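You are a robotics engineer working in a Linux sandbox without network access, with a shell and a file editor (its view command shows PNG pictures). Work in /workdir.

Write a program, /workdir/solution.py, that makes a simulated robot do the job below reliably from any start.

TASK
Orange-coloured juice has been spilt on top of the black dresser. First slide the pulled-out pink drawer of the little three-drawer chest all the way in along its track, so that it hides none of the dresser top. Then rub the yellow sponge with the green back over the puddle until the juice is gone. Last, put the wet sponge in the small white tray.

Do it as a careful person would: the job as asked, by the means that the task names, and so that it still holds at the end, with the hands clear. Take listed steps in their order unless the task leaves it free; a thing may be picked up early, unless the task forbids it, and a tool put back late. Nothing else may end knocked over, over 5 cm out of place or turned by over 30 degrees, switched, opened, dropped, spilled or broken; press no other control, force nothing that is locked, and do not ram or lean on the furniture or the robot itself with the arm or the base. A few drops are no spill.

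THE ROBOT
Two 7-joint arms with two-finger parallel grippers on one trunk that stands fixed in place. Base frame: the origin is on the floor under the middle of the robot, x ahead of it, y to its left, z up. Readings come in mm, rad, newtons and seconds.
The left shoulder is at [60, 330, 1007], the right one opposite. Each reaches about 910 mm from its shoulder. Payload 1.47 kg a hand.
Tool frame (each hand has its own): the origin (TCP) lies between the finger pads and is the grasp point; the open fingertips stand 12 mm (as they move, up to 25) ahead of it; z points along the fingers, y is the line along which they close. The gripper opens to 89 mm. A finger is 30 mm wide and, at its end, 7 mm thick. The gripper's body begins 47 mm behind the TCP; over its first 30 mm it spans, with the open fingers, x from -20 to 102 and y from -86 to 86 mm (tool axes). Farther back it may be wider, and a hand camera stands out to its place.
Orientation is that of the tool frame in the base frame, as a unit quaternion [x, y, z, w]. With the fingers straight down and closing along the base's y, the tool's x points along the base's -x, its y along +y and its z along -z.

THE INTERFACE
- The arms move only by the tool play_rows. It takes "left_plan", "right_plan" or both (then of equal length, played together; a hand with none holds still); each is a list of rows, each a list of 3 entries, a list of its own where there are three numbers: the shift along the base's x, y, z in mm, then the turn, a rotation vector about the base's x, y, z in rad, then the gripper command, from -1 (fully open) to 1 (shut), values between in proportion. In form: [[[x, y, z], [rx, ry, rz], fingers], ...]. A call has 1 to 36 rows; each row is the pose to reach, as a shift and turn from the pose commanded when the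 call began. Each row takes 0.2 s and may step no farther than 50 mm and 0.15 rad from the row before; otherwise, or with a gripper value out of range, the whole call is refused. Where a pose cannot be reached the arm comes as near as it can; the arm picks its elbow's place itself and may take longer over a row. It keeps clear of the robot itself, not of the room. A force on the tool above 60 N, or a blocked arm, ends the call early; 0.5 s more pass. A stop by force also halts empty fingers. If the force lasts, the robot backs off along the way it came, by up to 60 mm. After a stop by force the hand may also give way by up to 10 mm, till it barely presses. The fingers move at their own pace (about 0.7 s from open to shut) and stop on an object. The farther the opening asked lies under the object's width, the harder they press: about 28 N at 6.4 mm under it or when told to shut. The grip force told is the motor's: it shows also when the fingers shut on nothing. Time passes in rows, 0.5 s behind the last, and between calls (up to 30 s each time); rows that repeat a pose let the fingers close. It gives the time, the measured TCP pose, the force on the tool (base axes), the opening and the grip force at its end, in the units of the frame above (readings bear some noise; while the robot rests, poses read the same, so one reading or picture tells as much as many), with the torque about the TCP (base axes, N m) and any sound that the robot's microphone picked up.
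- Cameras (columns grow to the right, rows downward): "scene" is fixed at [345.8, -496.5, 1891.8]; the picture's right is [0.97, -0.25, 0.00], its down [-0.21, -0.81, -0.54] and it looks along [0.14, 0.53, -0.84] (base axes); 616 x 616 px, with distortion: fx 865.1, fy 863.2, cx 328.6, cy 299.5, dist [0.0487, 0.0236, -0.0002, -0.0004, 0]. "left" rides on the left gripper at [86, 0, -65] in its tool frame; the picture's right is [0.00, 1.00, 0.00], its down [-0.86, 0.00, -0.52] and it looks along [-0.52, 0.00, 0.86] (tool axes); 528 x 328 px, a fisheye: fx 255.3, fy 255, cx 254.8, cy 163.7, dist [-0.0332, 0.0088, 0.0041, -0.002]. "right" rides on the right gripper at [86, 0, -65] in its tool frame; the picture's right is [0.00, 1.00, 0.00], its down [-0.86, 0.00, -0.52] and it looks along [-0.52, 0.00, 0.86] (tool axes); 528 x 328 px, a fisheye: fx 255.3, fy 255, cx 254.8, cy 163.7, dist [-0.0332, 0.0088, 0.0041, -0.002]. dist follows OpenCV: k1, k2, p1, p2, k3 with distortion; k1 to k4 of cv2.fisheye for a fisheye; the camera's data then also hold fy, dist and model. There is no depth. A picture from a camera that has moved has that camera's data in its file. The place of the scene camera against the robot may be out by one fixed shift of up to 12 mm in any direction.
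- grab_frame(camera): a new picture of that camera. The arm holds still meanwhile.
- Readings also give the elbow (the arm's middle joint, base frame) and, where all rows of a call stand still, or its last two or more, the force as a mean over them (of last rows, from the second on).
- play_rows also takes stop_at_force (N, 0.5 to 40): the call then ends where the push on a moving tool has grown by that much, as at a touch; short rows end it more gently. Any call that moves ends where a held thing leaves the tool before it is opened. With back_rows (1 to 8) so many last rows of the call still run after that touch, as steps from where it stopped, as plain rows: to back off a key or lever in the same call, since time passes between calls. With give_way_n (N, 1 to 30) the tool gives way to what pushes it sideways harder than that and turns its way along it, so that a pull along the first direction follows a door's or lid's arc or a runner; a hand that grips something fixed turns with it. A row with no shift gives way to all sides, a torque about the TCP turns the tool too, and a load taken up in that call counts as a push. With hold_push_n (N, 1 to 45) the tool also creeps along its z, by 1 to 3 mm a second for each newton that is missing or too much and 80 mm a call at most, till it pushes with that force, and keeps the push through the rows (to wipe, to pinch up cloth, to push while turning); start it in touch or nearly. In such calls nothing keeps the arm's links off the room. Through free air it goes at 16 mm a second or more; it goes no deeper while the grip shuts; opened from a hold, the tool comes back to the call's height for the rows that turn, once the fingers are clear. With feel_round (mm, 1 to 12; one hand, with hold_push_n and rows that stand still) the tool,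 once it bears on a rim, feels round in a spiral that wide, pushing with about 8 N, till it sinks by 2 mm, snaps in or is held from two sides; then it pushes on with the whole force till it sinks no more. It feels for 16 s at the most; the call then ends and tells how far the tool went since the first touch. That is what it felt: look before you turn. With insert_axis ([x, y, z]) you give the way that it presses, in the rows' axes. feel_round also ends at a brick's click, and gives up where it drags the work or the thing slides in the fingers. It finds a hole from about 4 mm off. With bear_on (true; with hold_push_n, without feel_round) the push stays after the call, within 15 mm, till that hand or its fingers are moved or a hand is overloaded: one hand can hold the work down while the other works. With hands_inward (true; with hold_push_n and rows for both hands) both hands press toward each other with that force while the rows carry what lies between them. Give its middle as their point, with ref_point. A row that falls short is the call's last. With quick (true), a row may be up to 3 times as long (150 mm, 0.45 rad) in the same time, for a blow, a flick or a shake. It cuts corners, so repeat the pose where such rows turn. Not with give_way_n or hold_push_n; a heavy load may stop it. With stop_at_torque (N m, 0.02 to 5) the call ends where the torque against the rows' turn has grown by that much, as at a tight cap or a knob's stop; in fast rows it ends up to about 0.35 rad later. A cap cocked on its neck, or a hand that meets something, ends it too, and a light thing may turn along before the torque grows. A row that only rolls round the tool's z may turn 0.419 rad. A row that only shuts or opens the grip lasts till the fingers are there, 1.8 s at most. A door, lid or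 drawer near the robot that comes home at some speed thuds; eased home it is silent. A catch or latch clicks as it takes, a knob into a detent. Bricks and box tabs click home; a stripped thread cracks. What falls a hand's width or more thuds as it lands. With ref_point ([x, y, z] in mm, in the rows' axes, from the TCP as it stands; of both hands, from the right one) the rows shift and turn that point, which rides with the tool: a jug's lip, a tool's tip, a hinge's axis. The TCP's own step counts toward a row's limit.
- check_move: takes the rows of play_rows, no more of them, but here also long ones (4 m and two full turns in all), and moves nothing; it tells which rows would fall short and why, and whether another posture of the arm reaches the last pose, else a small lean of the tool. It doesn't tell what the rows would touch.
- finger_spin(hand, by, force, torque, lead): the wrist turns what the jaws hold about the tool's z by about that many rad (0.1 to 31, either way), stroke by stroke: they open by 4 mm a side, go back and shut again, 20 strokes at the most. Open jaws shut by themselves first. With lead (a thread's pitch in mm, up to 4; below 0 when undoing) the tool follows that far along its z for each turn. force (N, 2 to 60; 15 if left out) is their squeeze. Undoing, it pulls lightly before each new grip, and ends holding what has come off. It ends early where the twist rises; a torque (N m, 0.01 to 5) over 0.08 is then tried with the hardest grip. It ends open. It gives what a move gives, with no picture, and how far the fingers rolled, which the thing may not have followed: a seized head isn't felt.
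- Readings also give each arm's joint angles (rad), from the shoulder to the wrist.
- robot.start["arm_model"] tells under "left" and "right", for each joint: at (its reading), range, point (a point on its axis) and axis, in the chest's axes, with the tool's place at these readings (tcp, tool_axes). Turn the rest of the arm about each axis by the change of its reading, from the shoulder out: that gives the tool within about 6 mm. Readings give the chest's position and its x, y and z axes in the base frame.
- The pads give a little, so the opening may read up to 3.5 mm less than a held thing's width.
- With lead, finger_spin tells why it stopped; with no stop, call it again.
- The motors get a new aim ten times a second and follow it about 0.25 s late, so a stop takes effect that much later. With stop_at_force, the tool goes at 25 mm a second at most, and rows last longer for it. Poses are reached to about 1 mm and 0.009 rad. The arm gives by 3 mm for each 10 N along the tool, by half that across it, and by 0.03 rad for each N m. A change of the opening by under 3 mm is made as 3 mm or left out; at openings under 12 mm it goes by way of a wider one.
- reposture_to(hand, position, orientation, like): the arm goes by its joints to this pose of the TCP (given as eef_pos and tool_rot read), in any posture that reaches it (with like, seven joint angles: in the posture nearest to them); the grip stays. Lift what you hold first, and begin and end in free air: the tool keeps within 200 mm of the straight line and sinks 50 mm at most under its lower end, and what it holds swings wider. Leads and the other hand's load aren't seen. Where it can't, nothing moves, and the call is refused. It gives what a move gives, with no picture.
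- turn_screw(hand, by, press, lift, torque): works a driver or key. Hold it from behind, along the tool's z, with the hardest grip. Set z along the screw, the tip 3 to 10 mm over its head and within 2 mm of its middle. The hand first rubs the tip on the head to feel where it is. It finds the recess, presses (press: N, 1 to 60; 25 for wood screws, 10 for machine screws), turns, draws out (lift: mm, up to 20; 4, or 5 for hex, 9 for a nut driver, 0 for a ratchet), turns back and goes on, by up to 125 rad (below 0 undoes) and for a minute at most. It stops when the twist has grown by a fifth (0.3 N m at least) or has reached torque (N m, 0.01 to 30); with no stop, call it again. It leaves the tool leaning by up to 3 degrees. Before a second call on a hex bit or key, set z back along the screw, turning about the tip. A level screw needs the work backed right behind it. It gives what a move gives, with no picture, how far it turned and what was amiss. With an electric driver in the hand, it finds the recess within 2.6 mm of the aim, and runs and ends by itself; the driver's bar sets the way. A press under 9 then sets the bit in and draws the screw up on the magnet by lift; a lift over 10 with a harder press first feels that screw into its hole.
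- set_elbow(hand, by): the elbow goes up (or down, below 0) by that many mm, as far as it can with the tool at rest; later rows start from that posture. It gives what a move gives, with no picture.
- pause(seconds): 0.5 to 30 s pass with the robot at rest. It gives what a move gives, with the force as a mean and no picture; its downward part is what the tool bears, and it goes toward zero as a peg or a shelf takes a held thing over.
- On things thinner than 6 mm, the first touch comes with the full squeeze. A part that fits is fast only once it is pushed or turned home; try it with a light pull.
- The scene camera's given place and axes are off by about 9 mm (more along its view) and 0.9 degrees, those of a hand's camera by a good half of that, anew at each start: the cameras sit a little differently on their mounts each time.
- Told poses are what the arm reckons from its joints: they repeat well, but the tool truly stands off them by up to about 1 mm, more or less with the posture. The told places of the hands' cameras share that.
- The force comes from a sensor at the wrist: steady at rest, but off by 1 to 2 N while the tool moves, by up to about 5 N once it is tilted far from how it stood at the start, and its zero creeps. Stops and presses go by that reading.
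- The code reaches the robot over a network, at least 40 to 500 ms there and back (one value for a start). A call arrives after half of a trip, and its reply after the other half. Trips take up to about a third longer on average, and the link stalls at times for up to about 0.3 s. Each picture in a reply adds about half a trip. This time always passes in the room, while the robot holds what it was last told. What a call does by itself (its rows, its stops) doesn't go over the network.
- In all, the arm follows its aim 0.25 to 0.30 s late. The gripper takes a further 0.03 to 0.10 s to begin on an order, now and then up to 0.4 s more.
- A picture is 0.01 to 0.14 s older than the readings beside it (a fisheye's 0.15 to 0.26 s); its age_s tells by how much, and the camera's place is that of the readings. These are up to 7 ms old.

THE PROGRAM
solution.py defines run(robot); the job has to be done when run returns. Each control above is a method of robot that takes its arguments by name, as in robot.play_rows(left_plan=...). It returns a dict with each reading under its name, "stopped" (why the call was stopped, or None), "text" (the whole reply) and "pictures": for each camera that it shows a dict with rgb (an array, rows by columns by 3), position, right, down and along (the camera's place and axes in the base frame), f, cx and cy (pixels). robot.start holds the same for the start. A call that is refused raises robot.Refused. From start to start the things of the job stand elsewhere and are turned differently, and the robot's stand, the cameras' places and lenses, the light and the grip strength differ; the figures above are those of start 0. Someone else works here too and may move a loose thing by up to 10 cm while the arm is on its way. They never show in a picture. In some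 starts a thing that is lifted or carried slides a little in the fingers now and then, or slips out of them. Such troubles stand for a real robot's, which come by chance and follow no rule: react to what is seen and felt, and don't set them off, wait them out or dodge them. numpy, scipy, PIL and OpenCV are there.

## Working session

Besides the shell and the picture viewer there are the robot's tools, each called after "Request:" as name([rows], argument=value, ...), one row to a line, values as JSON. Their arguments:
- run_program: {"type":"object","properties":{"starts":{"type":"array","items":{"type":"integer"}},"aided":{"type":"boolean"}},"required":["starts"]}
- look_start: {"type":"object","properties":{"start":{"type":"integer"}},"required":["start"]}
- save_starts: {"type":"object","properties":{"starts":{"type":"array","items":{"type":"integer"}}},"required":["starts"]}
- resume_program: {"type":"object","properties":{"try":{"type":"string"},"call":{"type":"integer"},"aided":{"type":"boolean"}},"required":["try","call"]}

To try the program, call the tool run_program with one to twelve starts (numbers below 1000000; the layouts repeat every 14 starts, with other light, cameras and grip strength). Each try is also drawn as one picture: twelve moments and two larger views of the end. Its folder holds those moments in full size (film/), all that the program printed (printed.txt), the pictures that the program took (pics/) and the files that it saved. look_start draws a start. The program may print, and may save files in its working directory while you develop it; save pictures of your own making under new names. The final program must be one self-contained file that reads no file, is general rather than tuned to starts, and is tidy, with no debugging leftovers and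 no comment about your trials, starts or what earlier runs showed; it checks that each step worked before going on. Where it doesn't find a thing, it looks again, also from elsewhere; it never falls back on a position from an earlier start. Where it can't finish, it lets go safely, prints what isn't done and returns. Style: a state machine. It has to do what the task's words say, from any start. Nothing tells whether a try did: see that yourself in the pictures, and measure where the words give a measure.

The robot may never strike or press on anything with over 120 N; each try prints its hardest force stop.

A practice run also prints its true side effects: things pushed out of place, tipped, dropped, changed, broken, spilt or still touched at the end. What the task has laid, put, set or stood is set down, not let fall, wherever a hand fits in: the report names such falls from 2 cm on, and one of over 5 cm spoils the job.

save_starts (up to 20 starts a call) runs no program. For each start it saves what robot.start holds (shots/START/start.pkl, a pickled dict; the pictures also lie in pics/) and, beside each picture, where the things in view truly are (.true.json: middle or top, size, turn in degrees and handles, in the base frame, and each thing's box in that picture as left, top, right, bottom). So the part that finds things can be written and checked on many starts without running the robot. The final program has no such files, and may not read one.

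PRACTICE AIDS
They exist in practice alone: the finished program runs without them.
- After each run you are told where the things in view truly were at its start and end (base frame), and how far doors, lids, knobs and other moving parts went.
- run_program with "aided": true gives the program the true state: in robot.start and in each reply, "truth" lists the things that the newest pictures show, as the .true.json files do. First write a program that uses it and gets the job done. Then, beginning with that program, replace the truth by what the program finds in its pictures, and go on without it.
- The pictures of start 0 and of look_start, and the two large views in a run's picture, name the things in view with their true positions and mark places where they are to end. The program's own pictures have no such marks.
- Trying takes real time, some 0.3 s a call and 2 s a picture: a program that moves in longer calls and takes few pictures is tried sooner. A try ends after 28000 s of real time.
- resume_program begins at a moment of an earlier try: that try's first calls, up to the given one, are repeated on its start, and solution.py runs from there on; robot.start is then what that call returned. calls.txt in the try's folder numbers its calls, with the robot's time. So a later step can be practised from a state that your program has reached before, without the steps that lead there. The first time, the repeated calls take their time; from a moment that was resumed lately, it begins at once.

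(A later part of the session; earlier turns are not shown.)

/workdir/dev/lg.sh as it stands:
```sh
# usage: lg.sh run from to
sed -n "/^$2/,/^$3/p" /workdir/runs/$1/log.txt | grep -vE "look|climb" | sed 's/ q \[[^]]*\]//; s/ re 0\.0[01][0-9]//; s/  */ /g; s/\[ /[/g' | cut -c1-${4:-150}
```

Request:
run_program(starts=[16,17,18,19,20,21,22,23,24,25,27])

```text
start 16: the program ran to its end; ended at 226 s after 103 calls; force stops 0; side effects: none; picture: runs/015_start16/film.png
truly, at the start (base frame, mm): pink mini drawer middle [570.0, -232.0, 900.0], slid to 112.4 (shut 0.0, open 120.0); sponge middle [692.0, 147.0, 889.0]; drip tray middle [547.0, 184.0, 885.0], turned -108.0 degrees; hair clip jaw middle [520.0, -230.0, 893.0], turned to -0.0 degrees (shut 0.0, open 24.0); hair clip middle [532.0, -230.0, 893.0], turned -84.0 degrees; hair clip jaw middle [670.0, -231.0, 1165.0], turned to -0.0 degrees (shut 0.0, open 24.0); hair clip middle [682.0, -230.0, 1165.0], turned -80.0 degrees; green mini drawer middle [683.0, -235.0, 1046.0], slid to 0.0 (shut 0.0, open 120.0); bangle middle [606.0, -233.0, 893.0], turned -92.0 degrees; receipt pad middle [699.0, -235.0, 1099.0], turned -85.0 degrees; hairpin tin middle [699.0, -231.0, 1123.0], turned -96.0 degrees; hairpin tin lid middle [699.0, -231.0, 1152.0], turned to -0.0 degrees (shut 0.0, open 110.0); blue mini drawer middle [683.0, -235.0, 973.0], slid to 0.0 (shut 0.0, open 120.0); mini drawer chest middle [700.0, -235.0, 985.0], turned -92.0 degrees; bangle middle [719.0, -236.0, 1041.0], turned -88.0 degrees; lashes box middle [526.0, 321.0, 903.0], turned -74.0 degrees
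truly, at the end (base frame, mm): pink mini drawer middle [684.0, -235.0, 900.0], slid to 0.0 (shut 0.0, open 120.0); sponge middle [544.0, 183.0, 893.0]; drip tray middle [547.0, 184.0, 885.0], turned -108.0 degrees; lashes box middle [526.0, 321.0, 903.0], turned -74.0 degrees; cold cream jar lid middle [608.0, 384.0, 926.0], turned -87.0 degrees; gold choker middle [521.0, 425.0, 878.0], turned -92.0 degrees; cold cream jar middle [608.0, 384.0, 901.0], turned -87.0 degrees; bead bracelet middle [522.0, 443.0, 888.0], turned -92.0 degrees; hair clip jaw middle [634.0, -233.0, 1039.0], turned to -0.0 degrees (shut 0.0, open 24.0); perfume bottle cap middle [712.0, 352.0, 988.0], turned -89.0 degrees; hair serum bottle cap middle [767.0, 168.0, 1044.0], turned -94.0 degrees; hair clip jaw middle [671.0, -231.0, 1165.0], turned to -0.0 degrees (shut 0.0, open 24.0); eyeshadow palette lid middle [600.0, 471.0, 918.0], turned to -0.0 degrees (shut 0.0, open 110.0); hair clip middle [683.0, -230.0, 1165.0], turned -80.0 degrees; eyeshadow palette middle [601.0, 471.0, 910.0], turned -88.0 degrees; perfume bottle middle [712.0, 352.0, 931.0], turned -89.0 degrees
truly, parts that move: pink mini drawer slides from 0 (shut) to 120 (open) mm: 112.4 at the start, 0 to 112.4 on the way, 0 at the end; hair clip jaw turns from 0 (shut) to 24 (open) degrees: -0 at the start, -0 to -0 on the way, -0 at the end; hair clip jaw turns from 0 (shut) to 24 (open) degrees: -0 at the start, -0 to -0 on the way, -0 at the end; green mini drawer slides from 0 (shut) to 120 (open) mm: 0 at the start, 0 to 0 on the way, 0 at the end; hairpin tin lid turns from 0 (shut) to 110 (open) degrees: -0 at the start, -0 to -0 on the way, -0 at the end; blue mini drawer slides from 0 (shut) to 120 (open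) mm: 0 at the start, 0 to 0 on the way, 0 at the end; hair clip jaw turns from 0 (shut) to 24 (open) degrees: -0 at the start, -0 to -0 on the way, -0 at the end; hair clip jaw turns from 0 (shut) to 24 (open) degrees: -0 at the start, -0 to -0 on the way, -0 at the end
16 fich@0 medr@6 pudr@11 chdr@23 pudr@25 chdr@34 su@39 apsp@41 slsp@43 su@56 apsp@59 grsp@62 DROP chju@74 lego@79 su@90 apsp@94 grsp@97 chju@109 ru@110 chju@139(0.767) ru@141 chju@170(0.071) ru@172 chju@200(0.017) aptr@202 laintr@209 su@217 The job is done.

start 17: the program ran to its end; ended at 135 s after 57 calls; force stops 0; side effects: bench sponge tipped; bench sponge on the floor; bench sponge was dropped, not set down; picture: runs/015_start17/film.png
truly, at the start (base frame, mm): pink mini drawer middle [609.0, -290.0, 893.0], slid to 116.0 (shut 0.0, open 120.0); sponge middle [706.0, -44.0, 882.0]; drip tray middle [607.0, 120.0, 878.0], turned -100.0 degrees; hair clip jaw middle [559.0, -286.0, 886.0], turned to -0.0 degrees (shut 0.0, open 24.0); hair clip middle [571.0, -287.0, 886.0], turned -86.0 degrees; hair clip jaw middle [675.0, -294.0, 1032.0], turned to -0.0 degrees (shut 0.0, open 24.0); hair clip jaw middle [712.0, -293.0, 1158.0], turned to -0.0 degrees (shut 0.0, open 24.0); hair clip middle [724.0, -293.0, 1158.0], turned -82.0 degrees; hair clip jaw middle [675.0, -293.0, 959.0], turned to -0.0 degrees (shut 0.0, open 24.0); hairpin tin lid middle [741.0, -295.0, 1145.0], turned to -0.0 degrees (shut 0.0, open 110.0); hairpin tin middle [741.0, -295.0, 1116.0], turned -98.0 degrees; lashes box middle [592.0, 264.0, 896.0], turned -76.0 degrees; green mini drawer middle [725.0, -298.0, 1039.0], slid to 0.0 (shut 0.0, open 120.0); receipt pad middle [741.0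, -299.0, 1092.0], turned -87.0 degrees; bangle middle [645.0, -293.0, 886.0], turned -95.0 degrees
truly, at the end (base frame, mm): pink mini drawer middle [737.0, -299.0, 893.0], slid to -0.0 (shut 0.0, open 120.0); sponge middle [443.0, -79.0, 12.0]; drip tray middle [607.0, 120.0, 878.0], turned -100.0 degrees; lashes box middle [592.0, 264.0, 896.0], turned -76.0 degrees; gold choker middle [591.0, 368.0, 871.0], turned -94.0 degrees; bead bracelet middle [593.0, 386.0, 881.0], turned -94.0 degrees; cold cream jar lid middle [676.0, 323.0, 919.0], turned -89.0 degrees; cold cream jar middle [676.0, 323.0, 894.0], turned -89.0 degrees; hair clip jaw middle [687.0, -295.0, 1032.0], turned to -0.0 degrees (shut 0.0, open 24.0); hair clip middle [699.0, -296.0, 1032.0], turned -90.0 degrees; eyeshadow palette lid middle [672.0, 410.0, 911.0], turned to -0.0 degrees (shut 0.0, open 110.0); hair clip jaw middle [723.0, -294.0, 1158.0], turned to -0.0 degrees (shut 0.0, open 24.0); hair clip jaw middle [687.0, -294.0, 959.0], turned to -0.0 degrees (shut 0.0, open 24.0); eyeshadow palette middle [673.0, 410.0, 903.0], turned -90.0 degrees; eyeshadow palette lid middle [672.0, 412.0, 895.0], turned to -0.0 degrees (shut 0.0, open 110.0); perfume bottle cap middle [779.0, 287.0, 981.0], turned -92.0 degrees
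truly, parts that move: pink mini drawer slides from 0 (shut) to 120 (open) mm: 116 at the start, -0 to 116 on the way, -0 at the end; hair clip jaw turns from 0 (shut) to 24 (open) degrees: -0 at the start, -0 to -0 on the way, -0 at the end; hair clip jaw turns from 0 (shut) to 24 (open) degrees: -0 at the start, -0 to -0 on the way, -0 at the end; hair clip jaw turns from 0 (shut) to 24 (open) degrees: -0 at the start, -0 to -0 on the way, -0 at the end; hair clip jaw turns from 0 (shut) to 24 (open) degrees: -0 at the start, -0 to -0 on the way, -0 at the end; hairpin tin lid turns from 0 (shut) to 110 (open) degrees: -0 at the start, -0 to -0 on the way, -0 at the end; green mini drawer slides from 0 (shut) to 120 (open) mm: 0 at the start, 0 to 0 on the way, 0 at the end; eyeshadow palette lid turns from 0 (shut) to 110 (open) degrees: -0 at the start, -0 to -0 on the way, -0 at the end
17 fich@0 medr@7 pudr@12 chdr@26 pudr@28 chdr@40 su@45 apsp@48 grsp@51 chju@66 DROP ru@68 chju@102(0.000) lego@102 Giving up: the sponge is not to be seen.
Not done: the juice is not all gone; the sponge is not in the tray.

start 18: the program ran to its end; ended at 204 s after 98 calls; force stops 0; side effects: none; picture: runs/015_start18/film.png
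truly, at the start (base frame, mm): pink mini drawer middle [637.0, -190.0, 895.0], slid to 98.9 (shut 0.0, open 120.0); sponge middle [677.0, -26.0, 885.0]; drip tray middle [647.0, 185.0, 881.0], turned 52.0 degrees; hair clip jaw middle [587.0, -193.0, 888.0], turned to -0.0 degrees (shut 0.0, open 24.0); hair clip middle [599.0, -191.0, 889.0], turned -79.0 degrees; hair clip jaw middle [723.0, -180.0, 1161.0], turned to -0.0 degrees (shut 0.0, open 24.0); hair clip middle [735.0, -178.0, 1161.0], turned -75.0 degrees; green mini drawer middle [736.0, -183.0, 1041.0], slid to 0.0 (shut 0.0, open 120.0); lashes box middle [528.0, 356.0, 889.0], turned 109.0 degrees; bangle middle [673.0, -187.0, 888.0], turned -87.0 degrees; hairpin tin middle [752.0, -178.0, 1119.0], turned -90.0 degrees; hairpin tin lid middle [751.0, -178.0, 1148.0], turned to -0.0 degrees (shut 0.0, open 110.0); receipt pad middle [752.0, -182.0, 1095.0], turned -79.0 degrees; blue mini drawer middle [736.0, -183.0, 968.0], slid to 0.0 (shut 0.0, open 120.0); mini drawer chest middle [753.0, -182.0, 981.0], turned -86.0 degrees; hair serum bottle cap middle [782.0, 226.0, 1040.0], turned -89.0 degrees
truly, at the end (base frame, mm): pink mini drawer middle [748.0, -182.0, 895.0], slid to 0.0 (shut 0.0, open 120.0); sponge middle [646.0, 189.0, 889.0]; drip tray middle [647.0, 188.0, 881.0], turned 52.0 degrees; lashes box middle [528.0, 356.0, 889.0], turned 109.0 degrees; cold cream jar lid middle [604.0, 426.0, 921.0], turned -81.0 degrees; gold choker middle [514.0, 459.0, 873.0], turned -86.0 degrees; cold cream jar middle [604.0, 426.0, 896.0], turned -81.0 degrees; bead bracelet middle [512.0, 477.0, 883.0], turned -86.0 degrees; hair serum bottle cap middle [782.0, 226.0, 1040.0], turned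 -89.0 degrees; perfume bottle cap middle [711.0, 404.0, 984.0], turned -84.0 degrees; eyeshadow palette lid middle [588.0, 512.0, 914.0], turned to -0.0 degrees (shut 0.0, open 110.0); eyeshadow palette middle [588.0, 512.0, 905.0], turned -82.0 degrees; hair serum bottle middle [782.0, 226.0, 955.0], turned -89.0 degrees; perfume bottle middle [711.0, 404.0, 927.0], turned -84.0 degrees; eyeshadow palette lid middle [588.0, 514.0, 898.0], turned to -0.0 degrees (shut 0.0, open 110.0); lip gloss cap middle [529.0, 576.0, 949.0], turned -86.0 degrees
truly, parts that move: pink mini drawer slides from 0 (shut) to 120 (open) mm: 98.9 at the start, -0 to 98.9 on the way, 0 at the end; hair clip jaw turns from 0 (shut) to 24 (open) degrees: -0 at the start, -0 to -0 on the way, -0 at the end; hair clip jaw turns from 0 (shut) to 24 (open) degrees: -0 at the start, -0 to -0 on the way, -0 at the end; green mini drawer slides from 0 (shut) to 120 (open) mm: 0 at the start, 0 to 0 on the way, 0 at the end; hairpin tin lid turns from 0 (shut) to 110 (open) degrees: -0 at the start, -0 to -0 on the way, -0 at the end; blue mini drawer slides from 0 (shut) to 120 (open) mm: 0 at the start, 0 to 0 on the way, 0 at the end; hair clip jaw turns from 0 (shut) to 24 (open) degrees: -0 at the start, -0 to -0 on the way, -0 at the end; hair clip jaw turns from 0 (shut) to 24 (open) degrees: -0 at the start, -0 to -0 on the way, -0 at the end
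18 fich@0 medr@6 pudr@11 chdr@22 pudr@24 chdr@35 su@40 apsp@42 slsp@45 su@56 apsp@60 grsp@63 chju@75 ru@77 chju@107(1.103) ru@109 chju@139(0.037) DROP aptr@141 lego@149 su@161 apsp@165 apsp@168 grsp@169 aptr@181 laintr@187 su@195 The job is done.

start 19: the program ran to its end; ended at 175 s after 77 calls; force stops 0; side effects: sponge was let fall 3 cm into its place; picture: runs/015_start19/film.png
truly, at the start (base frame, mm): pink mini drawer middle [570.0, -179.0, 897.0], slid to 114.3 (shut 0.0, open 120.0); sponge middle [643.0, -15.0, 886.0]; drip tray middle [570.0, 235.0, 882.0], turned 14.0 degrees; hair oil bottle cap middle [612.0, -801.0, 1109.0], turned -157.0 degrees; hair oil bottle middle [612.0, -801.0, 1032.0], turned -157.0 degrees; greeting cards box middle [601.0, -892.0, 1035.0], turned 175.0 degrees; lashes box middle [485.0, 369.0, 882.0], turned -69.0 degrees; hair serum bottle cap middle [737.0, 234.0, 1041.0], turned -90.0 degrees; ubtan jar lid middle [696.0, -767.0, 997.0], turned -147.0 degrees; body lotion bottle cap middle [743.0, 8.0, 1018.0], turned -85.0 degrees; ubtan jar middle [696.0, -767.0, 977.0], turned -147.0 degrees; hair clip jaw middle [670.0, -171.0, 1162.0], turned to -0.0 degrees (shut 0.0, open 24.0); hair clip middle [682.0, -169.0, 1162.0], turned -76.0 degrees; musk box middle [748.0, 100.0, 966.0], turned -88.0 degrees; hair clip jaw middle [519.0, -182.0, 890.0], turned to -0.0 degrees (shut 0.0, open 24.0); hair clip middle [531.0, -180.0, 890.0], turned -80.0 degrees
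truly, at the end (base frame, mm): pink mini drawer middle [685.0, -174.0, 897.0], slid to -0.0 (shut 0.0, open 120.0); sponge middle [557.0, 212.0, 900.0]; drip tray middle [570.0, 235.0, 882.0], turned 14.0 degrees; lashes box middle [485.0, 369.0, 882.0], turned -69.0 degrees; cold cream jar lid middle [562.0, 437.0, 923.0], turned -82.0 degrees; hair serum bottle cap middle [737.0, 234.0, 1041.0], turned -90.0 degrees; cold cream jar middle [562.0, 437.0, 898.0], turned -82.0 degrees; perfume bottle cap middle [668.0, 413.0, 985.0], turned -85.0 degrees; gold choker middle [472.0, 472.0, 875.0], turned -87.0 degrees; bead bracelet middle [471.0, 490.0, 885.0], turned -87.0 degrees; hair serum bottle middle [737.0, 234.0, 956.0], turned -90.0 degrees; night milk bottle cap middle [736.0, 342.0, 979.0], turned -86.0 degrees; musk box middle [748.0, 100.0, 966.0], turned -88.0 degrees; hair clip jaw middle [635.0, -176.0, 1036.0], turned to -0.0 degrees (shut 0.0, open 24.0); perfume bottle middle [668.0, 413.0, 928.0], turned -85.0 degrees; body lotion bottle cap middle [743.0, 8.0, 1018.0], turned -85.0 degrees
truly, parts that move: pink mini drawer slides from 0 (shut) to 120 (open) mm: 114.3 at the start, 0 to 114.3 on the way, -0 at the end; hair clip jaw turns from 0 (shut) to 24 (open) degrees: -0 at the start, -0 to -0 on the way, -0 at the end; hair clip jaw turns from 0 (shut) to 24 (open) degrees: -0 at the start, -0 to -0 on the way, -0 at the end; hair clip jaw turns from 0 (shut) to 24 (open) degrees: -0 at the start, -0 to -0 on the way, -0 at the end; hair clip jaw turns from 0 (shut) to 24 (open) degrees: -0 at the start, -0 to -0 on the way, -0 at the end; green mini drawer slides from 0 (shut) to 120 (open) mm: 0 at the start, 0 to 0 on the way, 0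 at the end; blue mini drawer slides from 0 (shut) to 120 (open) mm: 0 at the start, 0 to 0 on the way, 0 at the end; hairpin tin lid turns from 0 (shut) to 110 (open) degrees: -0 at the start, -0 to -0 on the way, -0 at the end
19 fich@0 medr@6 pudr@21 chdr@33 pudr@35 chdr@45 su@50 apsp@52 slsp@55 su@64 apsp@68 grsp@71 chju@83 ru@86 chju@114(0.521) ru@116 chju@144(0.043) DROP aptr@146 lego@155 su@167 The job is done.

start 20: the program ran to its end; ended at 248 s after 114 calls; force stops 0; side effects: none; picture: runs/015_start20/film.png
truly, at the start (base frame, mm): pink mini drawer middle [589.0, -191.0, 896.0], slid to 118.9 (shut 0.0, open 120.0); sponge middle [656.0, 34.0, 886.0]; drip tray middle [545.0, 182.0, 882.0], turned 92.0 degrees; hair clip jaw middle [539.0, -194.0, 889.0], turned to -0.0 degrees (shut 0.0, open 24.0); hair clip middle [551.0, -193.0, 890.0], turned -79.0 degrees; bangle middle [624.0, -189.0, 889.0], turned -87.0 degrees; hair clip jaw middle [694.0, -180.0, 1162.0], turned to -0.0 degrees (shut 0.0, open 24.0); green mini drawer middle [707.0, -184.0, 1042.0], slid to 0.0 (shut 0.0, open 120.0); hair clip middle [706.0, -178.0, 1162.0], turned -75.0 degrees; receipt pad middle [723.0, -182.0, 1096.0], turned -79.0 degrees; hairpin tin middle [723.0, -178.0, 1120.0], turned -90.0 degrees; blue mini drawer middle [707.0, -184.0, 969.0], slid to 0.0 (shut 0.0, open 120.0); hairpin tin lid middle [723.0, -178.0, 1149.0], turned to -0.0 degrees (shut 0.0, open 110.0); lashes box middle [500.0, 356.0, 899.0], turned -68.0 degrees; mini drawer chest middle [725.0, -182.0, 982.0], turned -86.0 degrees; bangle middle [743.0, -181.0, 964.0], turned -82.0 degrees
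truly, at the end (base frame, mm): pink mini drawer middle [719.0, -182.0, 896.0], slid to 0.0 (shut 0.0, open 120.0); sponge middle [560.0, 162.0, 890.0]; drip tray middle [561.0, 163.0, 882.0], turned 75.0 degrees; lashes box middle [500.0, 356.0, 899.0], turned -68.0 degrees; cold cream jar lid middle [576.0, 426.0, 922.0], turned -81.0 degrees; cold cream jar middle [576.0, 426.0, 897.0], turned -81.0 degrees; gold choker middle [486.0, 459.0, 874.0], turned -86.0 degrees; hair serum bottle cap middle [754.0, 225.0, 1041.0], turned -89.0 degrees; bead bracelet middle [485.0, 477.0, 884.0], turned -86.0 degrees; perfume bottle cap middle [683.0, 403.0, 985.0], turned -84.0 degrees; hair serum bottle middle [754.0, 225.0, 956.0], turned -89.0 degrees; perfume bottle middle [683.0, 403.0, 928.0], turned -84.0 degrees; night milk bottle cap middle [752.0, 333.0, 979.0], turned -85.0 degrees; eyeshadow palette lid middle [560.0, 511.0, 915.0], turned to -0.0 degrees (shut 0.0, open 110.0); eyeshadow palette middle [561.0, 512.0, 906.0], turned -82.0 degrees; perfume bottle cap middle [694.0, 458.0, 989.0], turned -86.0 degrees
truly, parts that move: pink mini drawer slides from 0 (shut) to 120 (open) mm: 118.9 at the start, -0 to 118.9 on the way, 0 at the end; hair clip jaw turns from 0 (shut) to 24 (open) degrees: -0 at the start, -0 to -0 on the way, -0 at the end; hair clip jaw turns from 0 (shut) to 24 (open) degrees: -0 at the start, -0 to -0 on the way, -0 at the end; green mini drawer slides from 0 (shut) to 120 (open) mm: 0 at the start, 0 to 0 on the way, 0 at the end; blue mini drawer slides from 0 (shut) to 120 (open) mm: 0 at the start, 0 to 0 on the way, 0 at the end; hairpin tin lid turns from 0 (shut) to 110 (open) degrees: -0 at the start, -0 to -0 on the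 way, -0 at the end; hair clip jaw turns from 0 (shut) to 24 (open) degrees: -0 at the start, -0 to -0 on the way, -0 at the end; hair clip jaw turns from 0 (shut) to 24 (open) degrees: -0 at the start, -0 to -0 on the way, -0 at the end
20 fich@0 medr@7 pudr@11 chdr@24 pudr@26 chdr@36 su@42 apsp@44 grsp@47 chju@59 ru@62 chju@94(0.970) ru@96 chju@128(0.021) DROP aptr@130 lego@140 su@153 apsp@157 grsp@160 aptr@173 lego@176 su@186 apsp@190 slsp@193 su@204 apsp@209 grsp@211 aptr@223 laintr@230 su@238 The job is done.

start 21: the program ran to its end; ended at 150 s after 68 calls; force stops 0; side effects: none; picture: runs/015_start21/film.png
truly, at the start (base frame, mm): pink mini drawer middle [636.0, -260.0, 897.0], slid to 100.6 (shut 0.0, open 120.0); sponge middle [580.0, -30.0, 887.0]; drip tray middle [728.0, 156.0, 883.0], turned -93.0 degrees; hair clip jaw middle [586.0, -256.0, 890.0], turned to -0.0 degrees (shut 0.0, open 24.0); hair clip middle [598.0, -256.0, 891.0], turned -86.0 degrees; hair clip jaw middle [724.0, -261.0, 1163.0], turned to -0.0 degrees (shut 0.0, open 24.0); hair clip middle [736.0, -260.0, 1163.0], turned -82.0 degrees; green mini drawer middle [736.0, -266.0, 1043.0], slid to 0.0 (shut 0.0, open 120.0); bangle middle [672.0, -262.0, 890.0], turned -94.0 degrees; hairpin tin middle [753.0, -263.0, 1121.0], turned -98.0 degrees; receipt pad middle [752.0, -267.0, 1097.0], turned -87.0 degrees; hairpin tin lid middle [752.0, -263.0, 1150.0], turned to -0.0 degrees (shut 0.0, open 110.0); blue mini drawer middle [736.0, -266.0, 970.0], slid to 0.0 (shut 0.0, open 120.0); mini drawer chest middle [754.0, -267.0, 983.0], turned -94.0 degrees; lashes box middle [599.0, 296.0, 900.0], turned -76.0 degrees; bangle middle [772.0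, -268.0, 965.0], turned -90.0 degrees
truly, at the end (base frame, mm): pink mini drawer middle [743.0, -266.0, 897.0], slid to -0.0 (shut 0.0, open 120.0); sponge middle [725.0, 156.0, 891.0]; drip tray middle [728.0, 156.0, 883.0], turned -93.0 degrees; lashes box middle [599.0, 296.0, 900.0], turned -76.0 degrees; gold choker middle [597.0, 400.0, 875.0], turned -94.0 degrees; bead bracelet middle [599.0, 418.0, 885.0], turned -94.0 degrees; cold cream jar lid middle [683.0, 355.0, 923.0], turned -89.0 degrees; cold cream jar middle [683.0, 355.0, 898.0], turned -89.0 degrees; hair clip jaw middle [693.0, -262.0, 1036.0], turned to -0.0 degrees (shut 0.0, open 24.0); lip gloss cap middle [628.0, 513.0, 951.0], turned -94.0 degrees; eyeshadow palette lid middle [678.0, 442.0, 916.0], turned to -0.0 degrees (shut 0.0, open 110.0); hair clip jaw middle [730.0, -261.0, 1163.0], turned to -0.0 degrees (shut 0.0, open 24.0); eyeshadow palette middle [678.0, 442.0, 907.0], turned -90.0 degrees; perfume bottle cap middle [786.0, 319.0, 986.0], turned -91.0 degrees; lip gloss cap middle [599.0, 544.0, 951.0], turned -94.0 degrees; eyeshadow palette lid middle [678.0, 444.0, 900.0], turned to -0.0 degrees (shut 0.0, open 110.0)
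truly, parts that move: pink mini drawer slides from 0 (shut) to 120 (open) mm: 100.6 at the start, -0 to 100.6 on the way, -0 at the end; hair clip jaw turns from 0 (shut) to 24 (open) degrees: -0 at the start, -0 to -0 on the way, -0 at the end; hair clip jaw turns from 0 (shut) to 24 (open) degrees: -0 at the start, -0 to -0 on the way, -0 at the end; green mini drawer slides from 0 (shut) to 120 (open) mm: 0 at the start, 0 to 0 on the way, 0 at the end; hairpin tin lid turns from 0 (shut) to 110 (open) degrees: -0 at the start, -0 to -0 on the way, -0 at the end; blue mini drawer slides from 0 (shut) to 120 (open) mm: 0 at the start, 0 to 0 on the way, 0 at the end; hair clip jaw turns from 0 (shut) to 24 (open) degrees: -0 at the start, -0 to -0 on the way, -0 at the end; hair clip jaw turns from 0 (shut) to 24 (open) degrees: -0 at the start, -0 to -0 on the way, -0 at the end
21 fich@0 medr@6 pudr@10 chdr@22 pudr@24 chdr@34 su@38 apsp@41 grsp@44 chju@55 ru@57 chju@86(0.718) ru@88 chju@117(0.035) FAKE aptr@118 aptr@125 laintr@133 su@140 The job is done.

start 22: the program ran to its end; ended at 147 s after 71 calls; force stops 0; side effects: none; picture: runs/015_start22/film.png
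truly, at the start (base frame, mm): pink mini drawer middle [567.0, -229.0, 894.0], slid to 110.0 (shut 0.0, open 120.0); sponge middle [573.0, -18.0, 883.0]; drip tray middle [570.0, 175.0, 879.0], turned -7.0 degrees; hair clip jaw middle [627.0, -228.0, 1033.0], turned to -0.0 degrees (shut 0.0, open 24.0); hair clip jaw middle [517.0, -229.0, 887.0], turned to -0.0 degrees (shut 0.0, open 24.0); hair clip middle [529.0, -228.0, 887.0], turned -82.0 degrees; hair clip jaw middle [664.0, -224.0, 1160.0], turned to -0.0 degrees (shut 0.0, open 24.0); hair clip middle [676.0, -223.0, 1160.0], turned -78.0 degrees; hair clip jaw middle [627.0, -227.0, 960.0], turned to -0.0 degrees (shut 0.0, open 24.0); lashes box middle [501.0, 323.0, 897.0], turned -72.0 degrees; hairpin tin lid middle [693.0, -224.0, 1146.0], turned to -0.0 degrees (shut 0.0, open 110.0); green mini drawer middle [677.0, -228.0, 1040.0], slid to 0.0 (shut 0.0, open 120.0); hairpin tin middle [693.0, -224.0, 1117.0], turned -94.0 degrees; receipt pad middle [693.0, -228.0, 1093.0], turned -83.0 degrees; bangle middle [603.0, -229.0, 887.0], turned -90.0 degrees; blue mini drawer middle [677.0, -228.0, 967.0], slid to 0.0 (shut 0.0, open 120.0)
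truly, at the end (base frame, mm): pink mini drawer middle [678.0, -228.0, 894.0], slid to 0.0 (shut 0.0, open 120.0); sponge middle [568.0, 176.0, 887.0]; drip tray middle [570.0, 175.0, 879.0], turned -7.0 degrees; lashes box middle [501.0, 323.0, 897.0], turned -72.0 degrees; cold cream jar lid middle [580.0, 388.0, 920.0], turned -85.0 degrees; gold choker middle [492.0, 426.0, 872.0], turned -90.0 degrees; cold cream jar middle [580.0, 388.0, 895.0], turned -85.0 degrees; bead bracelet middle [492.0, 444.0, 882.0], turned -90.0 degrees; perfume bottle cap middle [685.0, 359.0, 983.0], turned -87.0 degrees; hair serum bottle cap middle [747.0, 177.0, 1039.0], turned -92.0 degrees; hair clip jaw middle [628.0, -228.0, 1033.0], turned to -0.0 degrees (shut 0.0, open 24.0); eyeshadow palette lid middle [569.0, 474.0, 913.0], turned to -0.0 degrees (shut 0.0, open 110.0); hair clip jaw middle [665.0, -224.0, 1160.0], turned to -0.0 degrees (shut 0.0, open 24.0); perfume bottle middle [685.0, 359.0, 926.0], turned -87.0 degrees; eyeshadow palette middle [570.0, 474.0, 904.0], turned -86.0 degrees; hair clip jaw middle [628.0, -227.0, 960.0], turned to -0.0 degrees (shut 0.0, open 24.0)
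truly, parts that move: pink mini drawer slides from 0 (shut) to 120 (open) mm: 110 at the start, 0 to 110 on the way, 0 at the end; hair clip jaw turns from 0 (shut) to 24 (open) degrees: -0 at the start, -0 to -0 on the way, -0 at the end; hair clip jaw turns from 0 (shut) to 24 (open) degrees: -0 at the start, -0 to -0 on the way, -0 at the end; hair clip jaw turns from 0 (shut) to 24 (open) degrees: -0 at the start, -0 to -0 on the way, -0 at the end; hair clip jaw turns from 0 (shut) to 24 (open) degrees: -0 at the start, -0 to -0 on the way, -0 at the end; hairpin tin lid turns from 0 (shut) to 110 (open) degrees: -0 at the start, -0 to -0 on the way, -0 at the end; green mini drawer slides from 0 (shut) to 120 (open) mm: 0 at the start, 0 to 0 on the way, 0 at the end; blue mini drawer slides from 0 (shut) to 120 (open) mm: 0 at the start, 0 to 0 on the way, 0 at the end
22 fich@0 medr@6 pudr@10 chdr@22 pudr@24 chdr@33 FAKE su@38 FAKE apsp@40 grsp@43 su@49 apsp@52 grsp@54 chju@66 ru@67 chju@94(0.373) ru@96 chju@123(0.039) aptr@125 laintr@132 su@139 The job is done.

start 23: the program ran to its end; ended at 208 s after 92 calls; force stops 0; side effects: none; picture: runs/015_start23/film.png
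truly, at the start (base frame, mm): pink mini drawer middle [605.0, -151.0, 897.0], slid to 98.8 (shut 0.0, open 120.0); sponge middle [632.0, 78.0, 886.0]; drip tray middle [625.0, 246.0, 882.0], turned 34.0 degrees; hair oil bottle middle [618.0, -773.0, 1032.0], turned -159.0 degrees; greeting cards box middle [605.0, -864.0, 1035.0], turned 174.0 degrees; lashes box middle [517.0, 399.0, 900.0], turned -71.0 degrees; ubtan jar lid middle [702.0, -741.0, 997.0], turned -149.0 degrees; ubtan jar middle [702.0, -741.0, 977.0], turned -149.0 degrees; perfume bottle cap middle [773.0, -594.0, 1043.0], turned -104.0 degrees; hair serum bottle cap middle [766.0, 259.0, 1041.0], turned -91.0 degrees; perfume bottle middle [773.0, -594.0, 1000.0], turned -104.0 degrees; cold cream jar lid middle [596.0, 466.0, 923.0], turned -84.0 degrees
truly, at the end (base frame, mm): pink mini drawer middle [708.0, -148.0, 897.0], slid to -0.0 (shut 0.0, open 120.0); sponge middle [623.0, 245.0, 890.0]; drip tray middle [625.0, 246.0, 882.0], turned 34.0 degrees; lashes box middle [517.0, 399.0, 900.0], turned -71.0 degrees; hair serum bottle cap middle [766.0, 259.0, 1041.0], turned -91.0 degrees; cold cream jar lid middle [596.0, 466.0, 923.0], turned -84.0 degrees; cold cream jar middle [596.0, 466.0, 898.0], turned -84.0 degrees; gold choker middle [507.0, 503.0, 875.0], turned -89.0 degrees; perfume bottle cap middle [701.0, 439.0, 985.0], turned -86.0 degrees; bead bracelet middle [506.0, 521.0, 885.0], turned -89.0 degrees; hair serum bottle middle [766.0, 259.0, 956.0], turned -91.0 degrees; musk box middle [775.0, 124.0, 966.0], turned -90.0 degrees; body lotion bottle cap middle [767.0, 33.0, 1018.0], turned -86.0 degrees; night milk bottle cap middle [768.0, 367.0, 979.0],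 turned -87.0 degrees; hair clip jaw middle [658.0, -149.0, 1036.0], turned to -0.0 degrees (shut 0.0, open 24.0); perfume bottle middle [701.0, 439.0, 928.0], turned -86.0 degrees
truly, parts that move: pink mini drawer slides from 0 (shut) to 120 (open) mm: 98.8 at the start, -0 to 98.8 on the way, -0 at the end; hair clip jaw turns from 0 (shut) to 24 (open) degrees: -0 at the start, -0 to -0 on the way, -0 at the end; hair clip jaw turns from 0 (shut) to 24 (open) degrees: -0 at the start, -0 to -0 on the way, -0 at the end; hair clip jaw turns from 0 (shut) to 24 (open) degrees: -0 at the start, -0 to -0 on the way, -0 at the end; hair clip jaw turns from 0 (shut) to 24 (open) degrees: -0 at the start, -0 to -0 on the way, -0 at the end; green mini drawer slides from 0 (shut) to 120 (open) mm: 0 at the start, 0 to 0 on the way, 0 at the end; hairpin tin lid turns from 0 (shut) to 110 (open) degrees: -0 at the start, -0 to -0 on the way, -0 at the end; blue mini drawer slides from 0 (shut) to 120 (open) mm: 0 at the start, 0 to 0 on the way, 0 at the end
23 fich@0 medr@6 pudr@21 chdr@32 pudr@34 chdr@44 FAKE su@49 FAKE apsp@51 grsp@53 chju@65 lego@68 su@78 apsp@82 grsp@84 chju@95 ru@97 chju@125(0.664) ru@127 chju@155(0.073) ru@157 chju@185(0.009) aptr@187 laintr@193 su@201 The job is done.

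start 24: the program ran to its end; ended at 234 s after 92 calls; force stops 0; side effects: none; picture: runs/015_start24/film.png
truly, at the start (base frame, mm): pink mini drawer middle [602.0, -105.0, 905.0], slid to 116.2 (shut 0.0, open 120.0); sponge middle [514.0, 88.0, 895.0]; drip tray middle [584.0, 310.0, 891.0], turned 89.0 degrees; hair oil bottle middle [689.0, -722.0, 1041.0], turned -153.0 degrees; greeting cards box middle [685.0, -813.0, 1043.0], turned 179.0 degrees; ubtan jar lid middle [770.0, -682.0, 1006.0], turned -143.0 degrees; ubtan jar middle [770.0, -682.0, 986.0], turned -143.0 degrees; sweets box middle [798.0, -790.0, 988.0], turned 174.0 degrees; perfume bottle cap middle [827.0, -530.0, 1052.0], turned -98.0 degrees; perfume bottle middle [827.0, -530.0, 1009.0], turned -98.0 degrees; lashes box middle [483.0, 437.0, 908.0], turned -65.0 degrees; hair clip jaw middle [668.0, -97.0, 1044.0], turned to -0.0 degrees (shut 0.0, open 24.0); hair clip jaw middle [704.0, -89.0, 1171.0], turned to -0.0 degrees (shut 0.0, open 24.0); hair clip jaw middle [553.0, -111.0, 898.0], turned to -0.0 degrees (shut 0.0, open 24.0); hair clip middle [716.0, -86.0, 1171.0], turned -72.0 degrees; hair serum bottle cap middle [743.0, 319.0, 1050.0], turned -86.0 degrees
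truly, at the end (base frame, mm): pink mini drawer middle [722.0, -91.0, 905.0], slid to -0.0 (shut 0.0, open 120.0); sponge middle [583.0, 311.0, 899.0]; drip tray middle [584.0, 310.0, 891.0], turned 89.0 degrees; lashes box middle [483.0, 437.0, 908.0], turned -65.0 degrees; hair serum bottle cap middle [743.0, 319.0, 1050.0], turned -86.0 degrees; cold cream jar lid middle [554.0, 510.0, 931.0], turned -78.0 degrees; body lotion bottle cap middle [764.0, 94.0, 1027.0], turned -81.0 degrees; musk box middle [764.0, 186.0, 975.0], turned -84.0 degrees; hair serum bottle middle [743.0, 319.0, 965.0], turned -86.0 degrees; cold cream jar middle [554.0, 510.0, 906.0], turned -78.0 degrees; hair clip jaw middle [672.0, -96.0, 1044.0], turned to -0.0 degrees (shut 0.0, open 24.0); perfume bottle cap middle [662.0, 493.0, 994.0], turned -81.0 degrees; gold choker middle [462.0, 539.0, 883.0], turned -83.0 degrees; body lotion bottle middle [764.0, 94.0, 953.0], turned -81.0 degrees; hair clip jaw middle [708.0, -89.0, 1171.0], turned to -0.0 degrees (shut 0.0, open 24.0); bead bracelet middle [460.0, 556.0, 893.0], turned -83.0 degrees
truly, parts that move: pink mini drawer slides from 0 (shut) to 120 (open) mm: 116.2 at the start, -0 to 116.2 on the way, -0 at the end; hair clip jaw turns from 0 (shut) to 24 (open) degrees: -0 at the start, -0 to -0 on the way, -0 at the end; hair clip jaw turns from 0 (shut) to 24 (open) degrees: -0 at the start, -0 to -0 on the way, -0 at the end; hair clip jaw turns from 0 (shut) to 24 (open) degrees: -0 at the start, -0 to -0 on the way, -0 at the end; hair clip jaw turns from 0 (shut) to 24 (open) degrees: -0 at the start, -0 to -0 on the way, -0 at the end; hair clip jaw turns from 0 (shut) to 24 (open) degrees: -0 at the start, -0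 to -0 on the way, -0 at the end; green mini drawer slides from 0 (shut) to 120 (open) mm: 0 at the start, 0 to 0 on the way, 0 at the end; hairpin tin lid turns from 0 (shut) to 110 (open) degrees: -0 at the start, -0 to -0 on the way, -0 at the end
24 fich@0 medr@20 pudr@24 chdr@37 pudr@39 chdr@50 FAKE su@56 FAKE apsp@58 grsp@60 lego@72 su@84 apsp@88 grsp@93 chju@105 ru@109 chju@139(0.832) ru@141 chju@172(0.070) ru@174 chju@205(0.025) aptr@207 laintr@216 su@224 The job is done.

start 25: the program ran to its end; ended at 220 s after 91 calls; force stops 0; side effects: none; picture: runs/015_start25/film.png
truly, at the start (base frame, mm): pink mini drawer middle [623.0, -208.0, 904.0], slid to 110.0 (shut 0.0, open 120.0); sponge middle [552.0, 5.0, 893.0]; drip tray middle [692.0, 202.0, 889.0], turned 172.0 degrees; hair clip jaw middle [573.0, -204.0, 897.0], turned to -0.0 degrees (shut 0.0, open 24.0); hair clip middle [585.0, -205.0, 897.0], turned -86.0 degrees; hair clip jaw middle [720.0, -209.0, 1170.0], turned to -0.0 degrees (shut 0.0, open 24.0); hair clip middle [732.0, -208.0, 1170.0], turned -82.0 degrees; green mini drawer middle [732.0, -214.0, 1050.0], slid to 0.0 (shut 0.0, open 120.0); bangle middle [658.0, -210.0, 897.0], turned -94.0 degrees; hairpin tin lid middle [748.0, -211.0, 1156.0], turned to -0.0 degrees (shut 0.0, open 110.0); hairpin tin middle [749.0, -211.0, 1127.0], turned -97.0 degrees; receipt pad middle [748.0, -215.0, 1103.0], turned -86.0 degrees; lashes box middle [592.0, 347.0, 907.0], turned -75.0 degrees; blue mini drawer middle [732.0, -214.0, 977.0], slid to 0.0 (shut 0.0, open 120.0)
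truly, at the end (base frame, mm): pink mini drawer middle [734.0, -214.0, 904.0], slid to -0.0 (shut 0.0, open 120.0); sponge middle [689.0, 203.0, 897.0]; drip tray middle [692.0, 202.0, 889.0], turned 172.0 degrees; lashes box middle [592.0, 347.0, 907.0], turned -75.0 degrees; cold cream jar lid middle [676.0, 407.0, 930.0], turned -88.0 degrees; gold choker middle [590.0, 451.0, 882.0], turned -93.0 degrees; bead bracelet middle [591.0, 469.0, 892.0], turned -93.0 degrees; cold cream jar middle [676.0, 407.0, 905.0], turned -88.0 degrees; hair clip jaw middle [684.0, -211.0, 1043.0], turned to -0.0 degrees (shut 0.0, open 24.0); hair serum bottle cap middle [828.0, 186.0, 1048.0], turned -96.0 degrees; perfume bottle cap middle [779.0, 372.0, 992.0], turned -91.0 degrees
truly, parts that move: pink mini drawer slides from 0 (shut) to 120 (open) mm: 110 at the start, 0 to 110 on the way, -0 at the end; hair clip jaw turns from 0 (shut) to 24 (open) degrees: -0 at the start, -0 to -0 on the way, -0 at the end; hair clip jaw turns from 0 (shut) to 24 (open) degrees: -0 at the start, -0 to -0 on the way, -0 at the end; green mini drawer slides from 0 (shut) to 120 (open) mm: 0 at the start, 0 to 0 on the way, 0 at the end; hairpin tin lid turns from 0 (shut) to 110 (open) degrees: -0 at the start, -0 to -0 on the way, -0 at the end; blue mini drawer slides from 0 (shut) to 120 (open) mm: 0 at the start, 0 to 0 on the way, 0 at the end; hair clip jaw turns from 0 (shut) to 24 (open) degrees: -0 at the start, -0 to -0 on the way, -0 at the end; hair clip jaw turns from 0 (shut) to 24 (open) degrees: -0 at the start, -0 to -0 on the way, -0 at the end
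25 fich@0 medr@7 pudr@11 chdr@24 pudr@26 chdr@36 su@42 apsp@44 grsp@48 DROP chju@61 lego@66 su@78 apsp@83 grsp@86 chju@99 ru@101 chju@130(0.622) ru@132 chju@162(0.068) ru@164 chju@193(0.018) aptr@195 laintr@202 su@211 The job is done.

start 27: the program ran to its end; ended at 155 s after 68 calls; force stops 0; side effects: none; picture: runs/015_start27/film.png
truly, at the start (base frame, mm): pink mini drawer middle [585.0, -258.0, 890.0], slid to 105.5 (shut 0.0, open 120.0); sponge middle [664.0, -23.0, 879.0]; drip tray middle [640.0, 199.0, 875.0], turned -2.0 degrees; hair clip jaw middle [535.0, -256.0, 883.0], turned to -0.0 degrees (shut 0.0, open 24.0); hair clip middle [547.0, -256.0, 883.0], turned -84.0 degrees; hair clip jaw middle [677.0, -256.0, 1156.0], turned to -0.0 degrees (shut 0.0, open 24.0); hair clip middle [689.0, -255.0, 1156.0], turned -80.0 degrees; green mini drawer middle [690.0, -261.0, 1036.0], slid to 0.0 (shut 0.0, open 120.0); bangle middle [621.0, -259.0, 883.0], turned -92.0 degrees; hairpin tin middle [706.0, -257.0, 1113.0], turned -96.0 degrees; receipt pad middle [706.0, -261.0, 1089.0], turned -85.0 degrees; hairpin tin lid middle [706.0, -257.0, 1142.0], turned to -0.0 degrees (shut 0.0, open 110.0); blue mini drawer middle [690.0, -261.0, 963.0], slid to 0.0 (shut 0.0, open 120.0); mini drawer chest middle [708.0, -261.0, 975.0], turned -92.0 degrees; bangle middle [726.0, -261.0, 1031.0], turned -88.0 degrees; bangle middle [726.0, -261.0, 958.0], turned -88.0 degrees
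truly, at the end (base frame, mm): pink mini drawer middle [694.0, -261.0, 890.0], slid to -0.0 (shut 0.0, open 120.0); sponge middle [641.0, 198.0, 883.0]; drip tray middle [640.0, 199.0, 875.0], turned -2.0 degrees; lashes box middle [533.0, 296.0, 884.0], turned -91.0 degrees; cold cream jar lid middle [615.0, 358.0, 916.0], turned -87.0 degrees; gold choker middle [528.0, 400.0, 868.0], turned -92.0 degrees; bead bracelet middle [528.0, 418.0, 878.0], turned -92.0 degrees; cold cream jar middle [615.0, 358.0, 891.0], turned -87.0 degrees; hair clip jaw middle [644.0, -259.0, 1029.0], turned to -0.0 degrees (shut 0.0, open 24.0); perfume bottle cap middle [719.0, 326.0, 978.0], turned -89.0 degrees; hair clip jaw middle [681.0, -256.0, 1156.0], turned to -0.0 degrees (shut 0.0, open 24.0); eyeshadow palette lid middle [607.0, 445.0, 908.0], turned to -0.0 degrees (shut 0.0, open 110.0); lip gloss cap middle [554.0, 514.0, 943.0], turned -92.0 degrees; eyeshadow palette middle [607.0, 445.0, 900.0], turned -88.0 degrees; hair serum bottle cap middle [774.0, 142.0, 1034.0], turned -94.0 degrees; hair clip middle [693.0, -255.0, 1156.0], turned -80.0 degrees
truly, parts that move: pink mini drawer slides from 0 (shut) to 120 (open) mm: 105.5 at the start, -0 to 105.5 on the way, -0 at the end; hair clip jaw turns from 0 (shut) to 24 (open) degrees: -0 at the start, -0 to -0 on the way, -0 at the end; hair clip jaw turns from 0 (shut) to 24 (open) degrees: -0 at the start, -0 to -0 on the way, -0 at the end; green mini drawer slides from 0 (shut) to 120 (open) mm: 0 at the start, 0 to 0 on the way, 0 at the end; hairpin tin lid turns from 0 (shut) to 110 (open) degrees: -0 at the start, -0 to -0 on the way, -0 at the end; blue mini drawer slides from 0 (shut) to 120 (open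) mm: 0 at the start, 0 to 0 on the way, 0 at the end; hair clip jaw turns from 0 (shut) to 24 (open) degrees: -0 at the start, -0 to -0 on the way, -0 at the end; hair clip jaw turns from 0 (shut) to 24 (open) degrees: -0 at the start, -0 to -0 on the way, -0 at the end
27 fich@0 medr@6 pudr@11 chdr@22 pudr@24 chdr@34 su@39 apsp@41 grsp@44 chju@55 ru@58 chju@87(1.079) ru@89 chju@119(0.048) aptr@121 DROP laintr@127 lego@133 su@146 The job is done.
```

```bash
cd /workdir && sh dev/lg.sh 015_start18 push_drawer survey 125 | grep -v "yaw 170"; echo; for r in runs/01[45]*; do echo -n "${r#*start}: "; grep "drawer_gap" $r/log.txt | awk '{printf "%s ",$2}'; sed -n '/^push_drawer/,/^survey/p' $r/log.txt | grep "yaw 172" | sed 's/.* F \[ *\([-0-9.]*\) .*\] w [^]]*\]\(.\{0,5\}\).*/\1\2/' | tr -d ' ' | tr '\n' ' ' | cut -d' ' -f2,3,6,7; done; sed -n '/^let_go/,$p' runs/015_start20/log.txt | grep -vE "look|climb" | sed 's/ q \[[^]]*\]//; s/ re 0\.0[01][0-9]//; s/  */ /g; s/\[ /[/g' | cut -c1-120 | sed -n 8,42p
```

```text
push_drawer 10.9 F[650.6 -191.5 868.7]3.4
 r t=13.7 aim [-148.3 -0. 47. ] yaw 172 off [0.5 0.1 -0.2] F [-0.5 -0.2 0. ] w 0.0 21.4 
 r t=18.5 aim [-58. -0. 47.] yaw 172 off [-1. 0.6 -0.1] F [-5.9 -0.6 1.1] w 0.0 22.0 
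 r t=20.8 aim [-46. -0. 47.] yaw 172 off [-1.5 0.6 -0. ] F [-5.8 -0.6 1.3] w 0.0 21.5 
 r t=22.5 aim [-81. -0. 90.] yaw 172 off [0.3 -0.1 0.1] F [-0.4 -0.3 -0.1] w 0.0 22.1 
check_drawer 22.5 F[625.7 -193. 868.7]3.4
 drawer_gap 36.96
push_drawer 24.5 F[662.6 -190.8 868.7]3.4
 r t=27.7 aim [-88. -0. 47.] yaw 172 off [-0.6 0. -0.3] F [-0.3 -0.2 0. ] w 0.0 18.6 
 r t=31.2 aim [-30. 0. 47.] yaw 172 off [-1.5 0.8 -0.3] F [-6. -0.6 1.3] w 0.0 19.1 
 r t=33.1 aim [-18. 0. 47.] yaw 172 off [-4.9 0.9 -0.5] F [-2.5 0.5 -0.1] w 0.0 19.1 stopped in row 6 (right hand): the force
 r t=34.8 aim [-81. -0. 90.] yaw 172 off [0.2 -0.4 0.6] F [-0.3 -0.6 -0.2] w 0.0 18.7 
check_drawer 34.8 F[660.7 -190.9 868.7]3.4
 drawer_gap 0.41
 r t=40.1 aim [-344.3 -219.1 261.3] yaw 167 off [0.1 -1. 0.2] F [-0.3 -0.5 -0.1] w 88.9 0.0 
survey 40.1 F[660.7 -190.9 868.7]3.4

102: 99.60 36.09 0.36 -3.9 -3.8 -3.8 -0.5stop
103: 116.47 41.63 2.45 1.5 1.4 1.3 1.2stop
104: 121.06 39.54 2.41 -4. -4. -3.8 -1.4stop
105: 102.24 37.62 0.40 -4.5 -3.9 -3.7 -1.1stop
106: 111.47 30.09 2.56 -0.1 -0.8 -0.2 0.2stop
107: 100.06 14.86 1.99 -0.2 0. 0.1 -1.stop
108: 117.66 42.56 1.57 -3.9 -4.1 -4.4 -0.6stop
109: 110.49 38.94 0.50 -5.7 -5.8 -6. -2.3stop
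110: 109.40 14.40 -0.16 -0.9 -0.8 -1. -2.8
111: 107.73 32.74 1.64 -0.2 -0.2 -0.4 0.stop
112: 100.55 20.55 -0.01 0.2 0. -0.2 -2.4
113: 107.05 42.76 2.74 -0.7 -1. -1.2 -1.stop
16: 113.97 23.85 1.33 -0.2 -0.6 -0.6 -0.1stop
17: 116.61 40.02 1.03 -5. -5. -4.9 -1.9stop
18: 97.35 36.96 0.41 -5.9 -5.8 -6. -2.5stop
19: 115.91 30.21 3.02 -0.7 -0.2 -0.7 0.1stop
20: 119.52 37.16 2.20 -9.7 -9.8 -9.9 -2.7stop
21: 102.02 34.77 2.62 -1.3 -1.3 -1.3 -0.7
22: 110.06 31.92 0.61 -0.6 -0.2 -0.5 -0.1stop
23: 98.02 22.23 0.78 -1.8 -2. -2. -2.3
24: 116.98 22.92 1.32 -0.4 -0.4 -0.1 -2.3
25: 108.99 22.64 0.16 -2.5 -2.1 -2. -1.stop
27: 105.05 21.97 1.17 -1.4 -1. -1.5 -1.9
survey 152.6 F[632.8 -191.9 869.8]3.7
 l t=155.3 aim [-90. 300. 245.] yaw -5 off [0.1 0.8 0. ] F [0.2 -0.2 -0.1] w 70.0 0.0 
 l t=157.1 aim [-90. 300. 245.] yaw -5 off [0.1 0.8 -0.1] F [0. -0.1 -0.1] w 88.7 0.1 
 tray [-63. 381.4 24.8 -92.5]
 sponge [-89.6 280.9 31. -30.5]
approach_sponge 157.1 F[632.8 -191.9 869.8]3.7
 l t=159.5 aim [-93.9 283.4 115. ] yaw -30 off [-0.1 0.7 -0.5] F [-0.1 -0.1 0. ] w 88.7 0.1 
 sponge [-89.6 283.5 31. -31. ]
grip_sponge 159.5 F[632.8 -191.9 869.8]3.7
 l t=161.4 aim [-93.9 286. 88.2] yaw -31 off [-0.3 0.6 -0.1] F [0.4 0. -0.1] w 88.7 0.0 
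 l t=168.4 aim [-93.9 286. 6.2] yaw -31 off [0.2 0.5 15.7] F [0.1 0.4 0.5] w 88.7 0.0 stopped in row 31 (left hand): the
 touch_down 21.93
 l t=169.7 aim [-93.7 286.5 40.7] yaw -31 off [-0.6 -0.1 -0.5] F [0.3 0.8 0.1] w 88.7 0.0 
 l t=171.8 aim [-93.7 286.5 40.7] yaw -31 off [-0.9 -0.5 1.7] F [-0.2 0. 2.2] w 36.0 8.0 
 l t=173.3 aim [-93.7 286.5 88. ] yaw -31 off [-0.6 0. 0.2] F [0. 0.5 -0.5] w 34.9 4.8 
approach_tray 173.3 F[632.8 -191.9 869.8]3.7
 l t=175.5 aim [-95. 241.4 88. ] yaw 0 off [-0.3 0. 0.3] F [0.2 0.1 -0.6] w 34.9 4.4 
 sponge_lead None
let_go 175.5 F[632.8 -191.9 869.8]3.7
 l t=176.9 aim [-95. 241.4 88. ] yaw 0 off [-0.3 0.2 0.4] F [0. 0. -0.3] w 34.9 5.6 
 l t=178.4 aim [-80. 220. 88.] yaw 0 off [-0.4 0.3 0. ] F [0.1 0.2 -0.2] w 34.9 4.7 
 l t=183.0 aim [-80. 220. 33.] yaw 0 off [-0.1 -0.4 16.7] F [-0.1 0.1 1.8] w 35.2 5.3 stopped in row 19 (left hand): the
 touch_down 49.73
 l t=184.4 aim [-80.1 219.6 49.7] yaw 0 off [0. 0.6 -0.5] F [0. 0.3 0. ] w 70.0 0.0 
 l t=186.1 aim [-80.1 219.6 115. ] yaw 0 off [-0.8 0.8 -0.8] F [0.1 0.2 -0.3] w 70.0 0.1 
survey 186.1 F[632.8 -191.9 869.8]3.7
 l t=188.1 aim [-90. 300. 245.] yaw -5 off [-0.5 0.4 -0.4] F [0. 0.3 -0.5] w 70.0 0.1 
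 l t=189.6 aim [-90. 300. 245.] yaw -5 off [-0.5 0.1 -0.5] F [0.2 0.3 -0.5] w 88.7 0.0 
 tray [-48.8 358.9 24. 71.5]
 sponge [-72.4 236.2 31. 0. ]
approach_sponge 189.6 F[632.8 -191.9 869.8]3.7
 slide <(6, 4) [-82.4 226.2 58.8 -80. ]..[-72.4 236.2 58.8 -80. ]>
 l t=193.3 aim [-72.4 236.2 145. ] yaw -80 off [-0.7 0.5 -0.2] F [0.5 0.3 0.2] w 35.5 0.0 
 sponge [-72.8 234. 31. 0. ]
slide_sponge 193.3 F[632.8 -191.9 869.8]3.7
```

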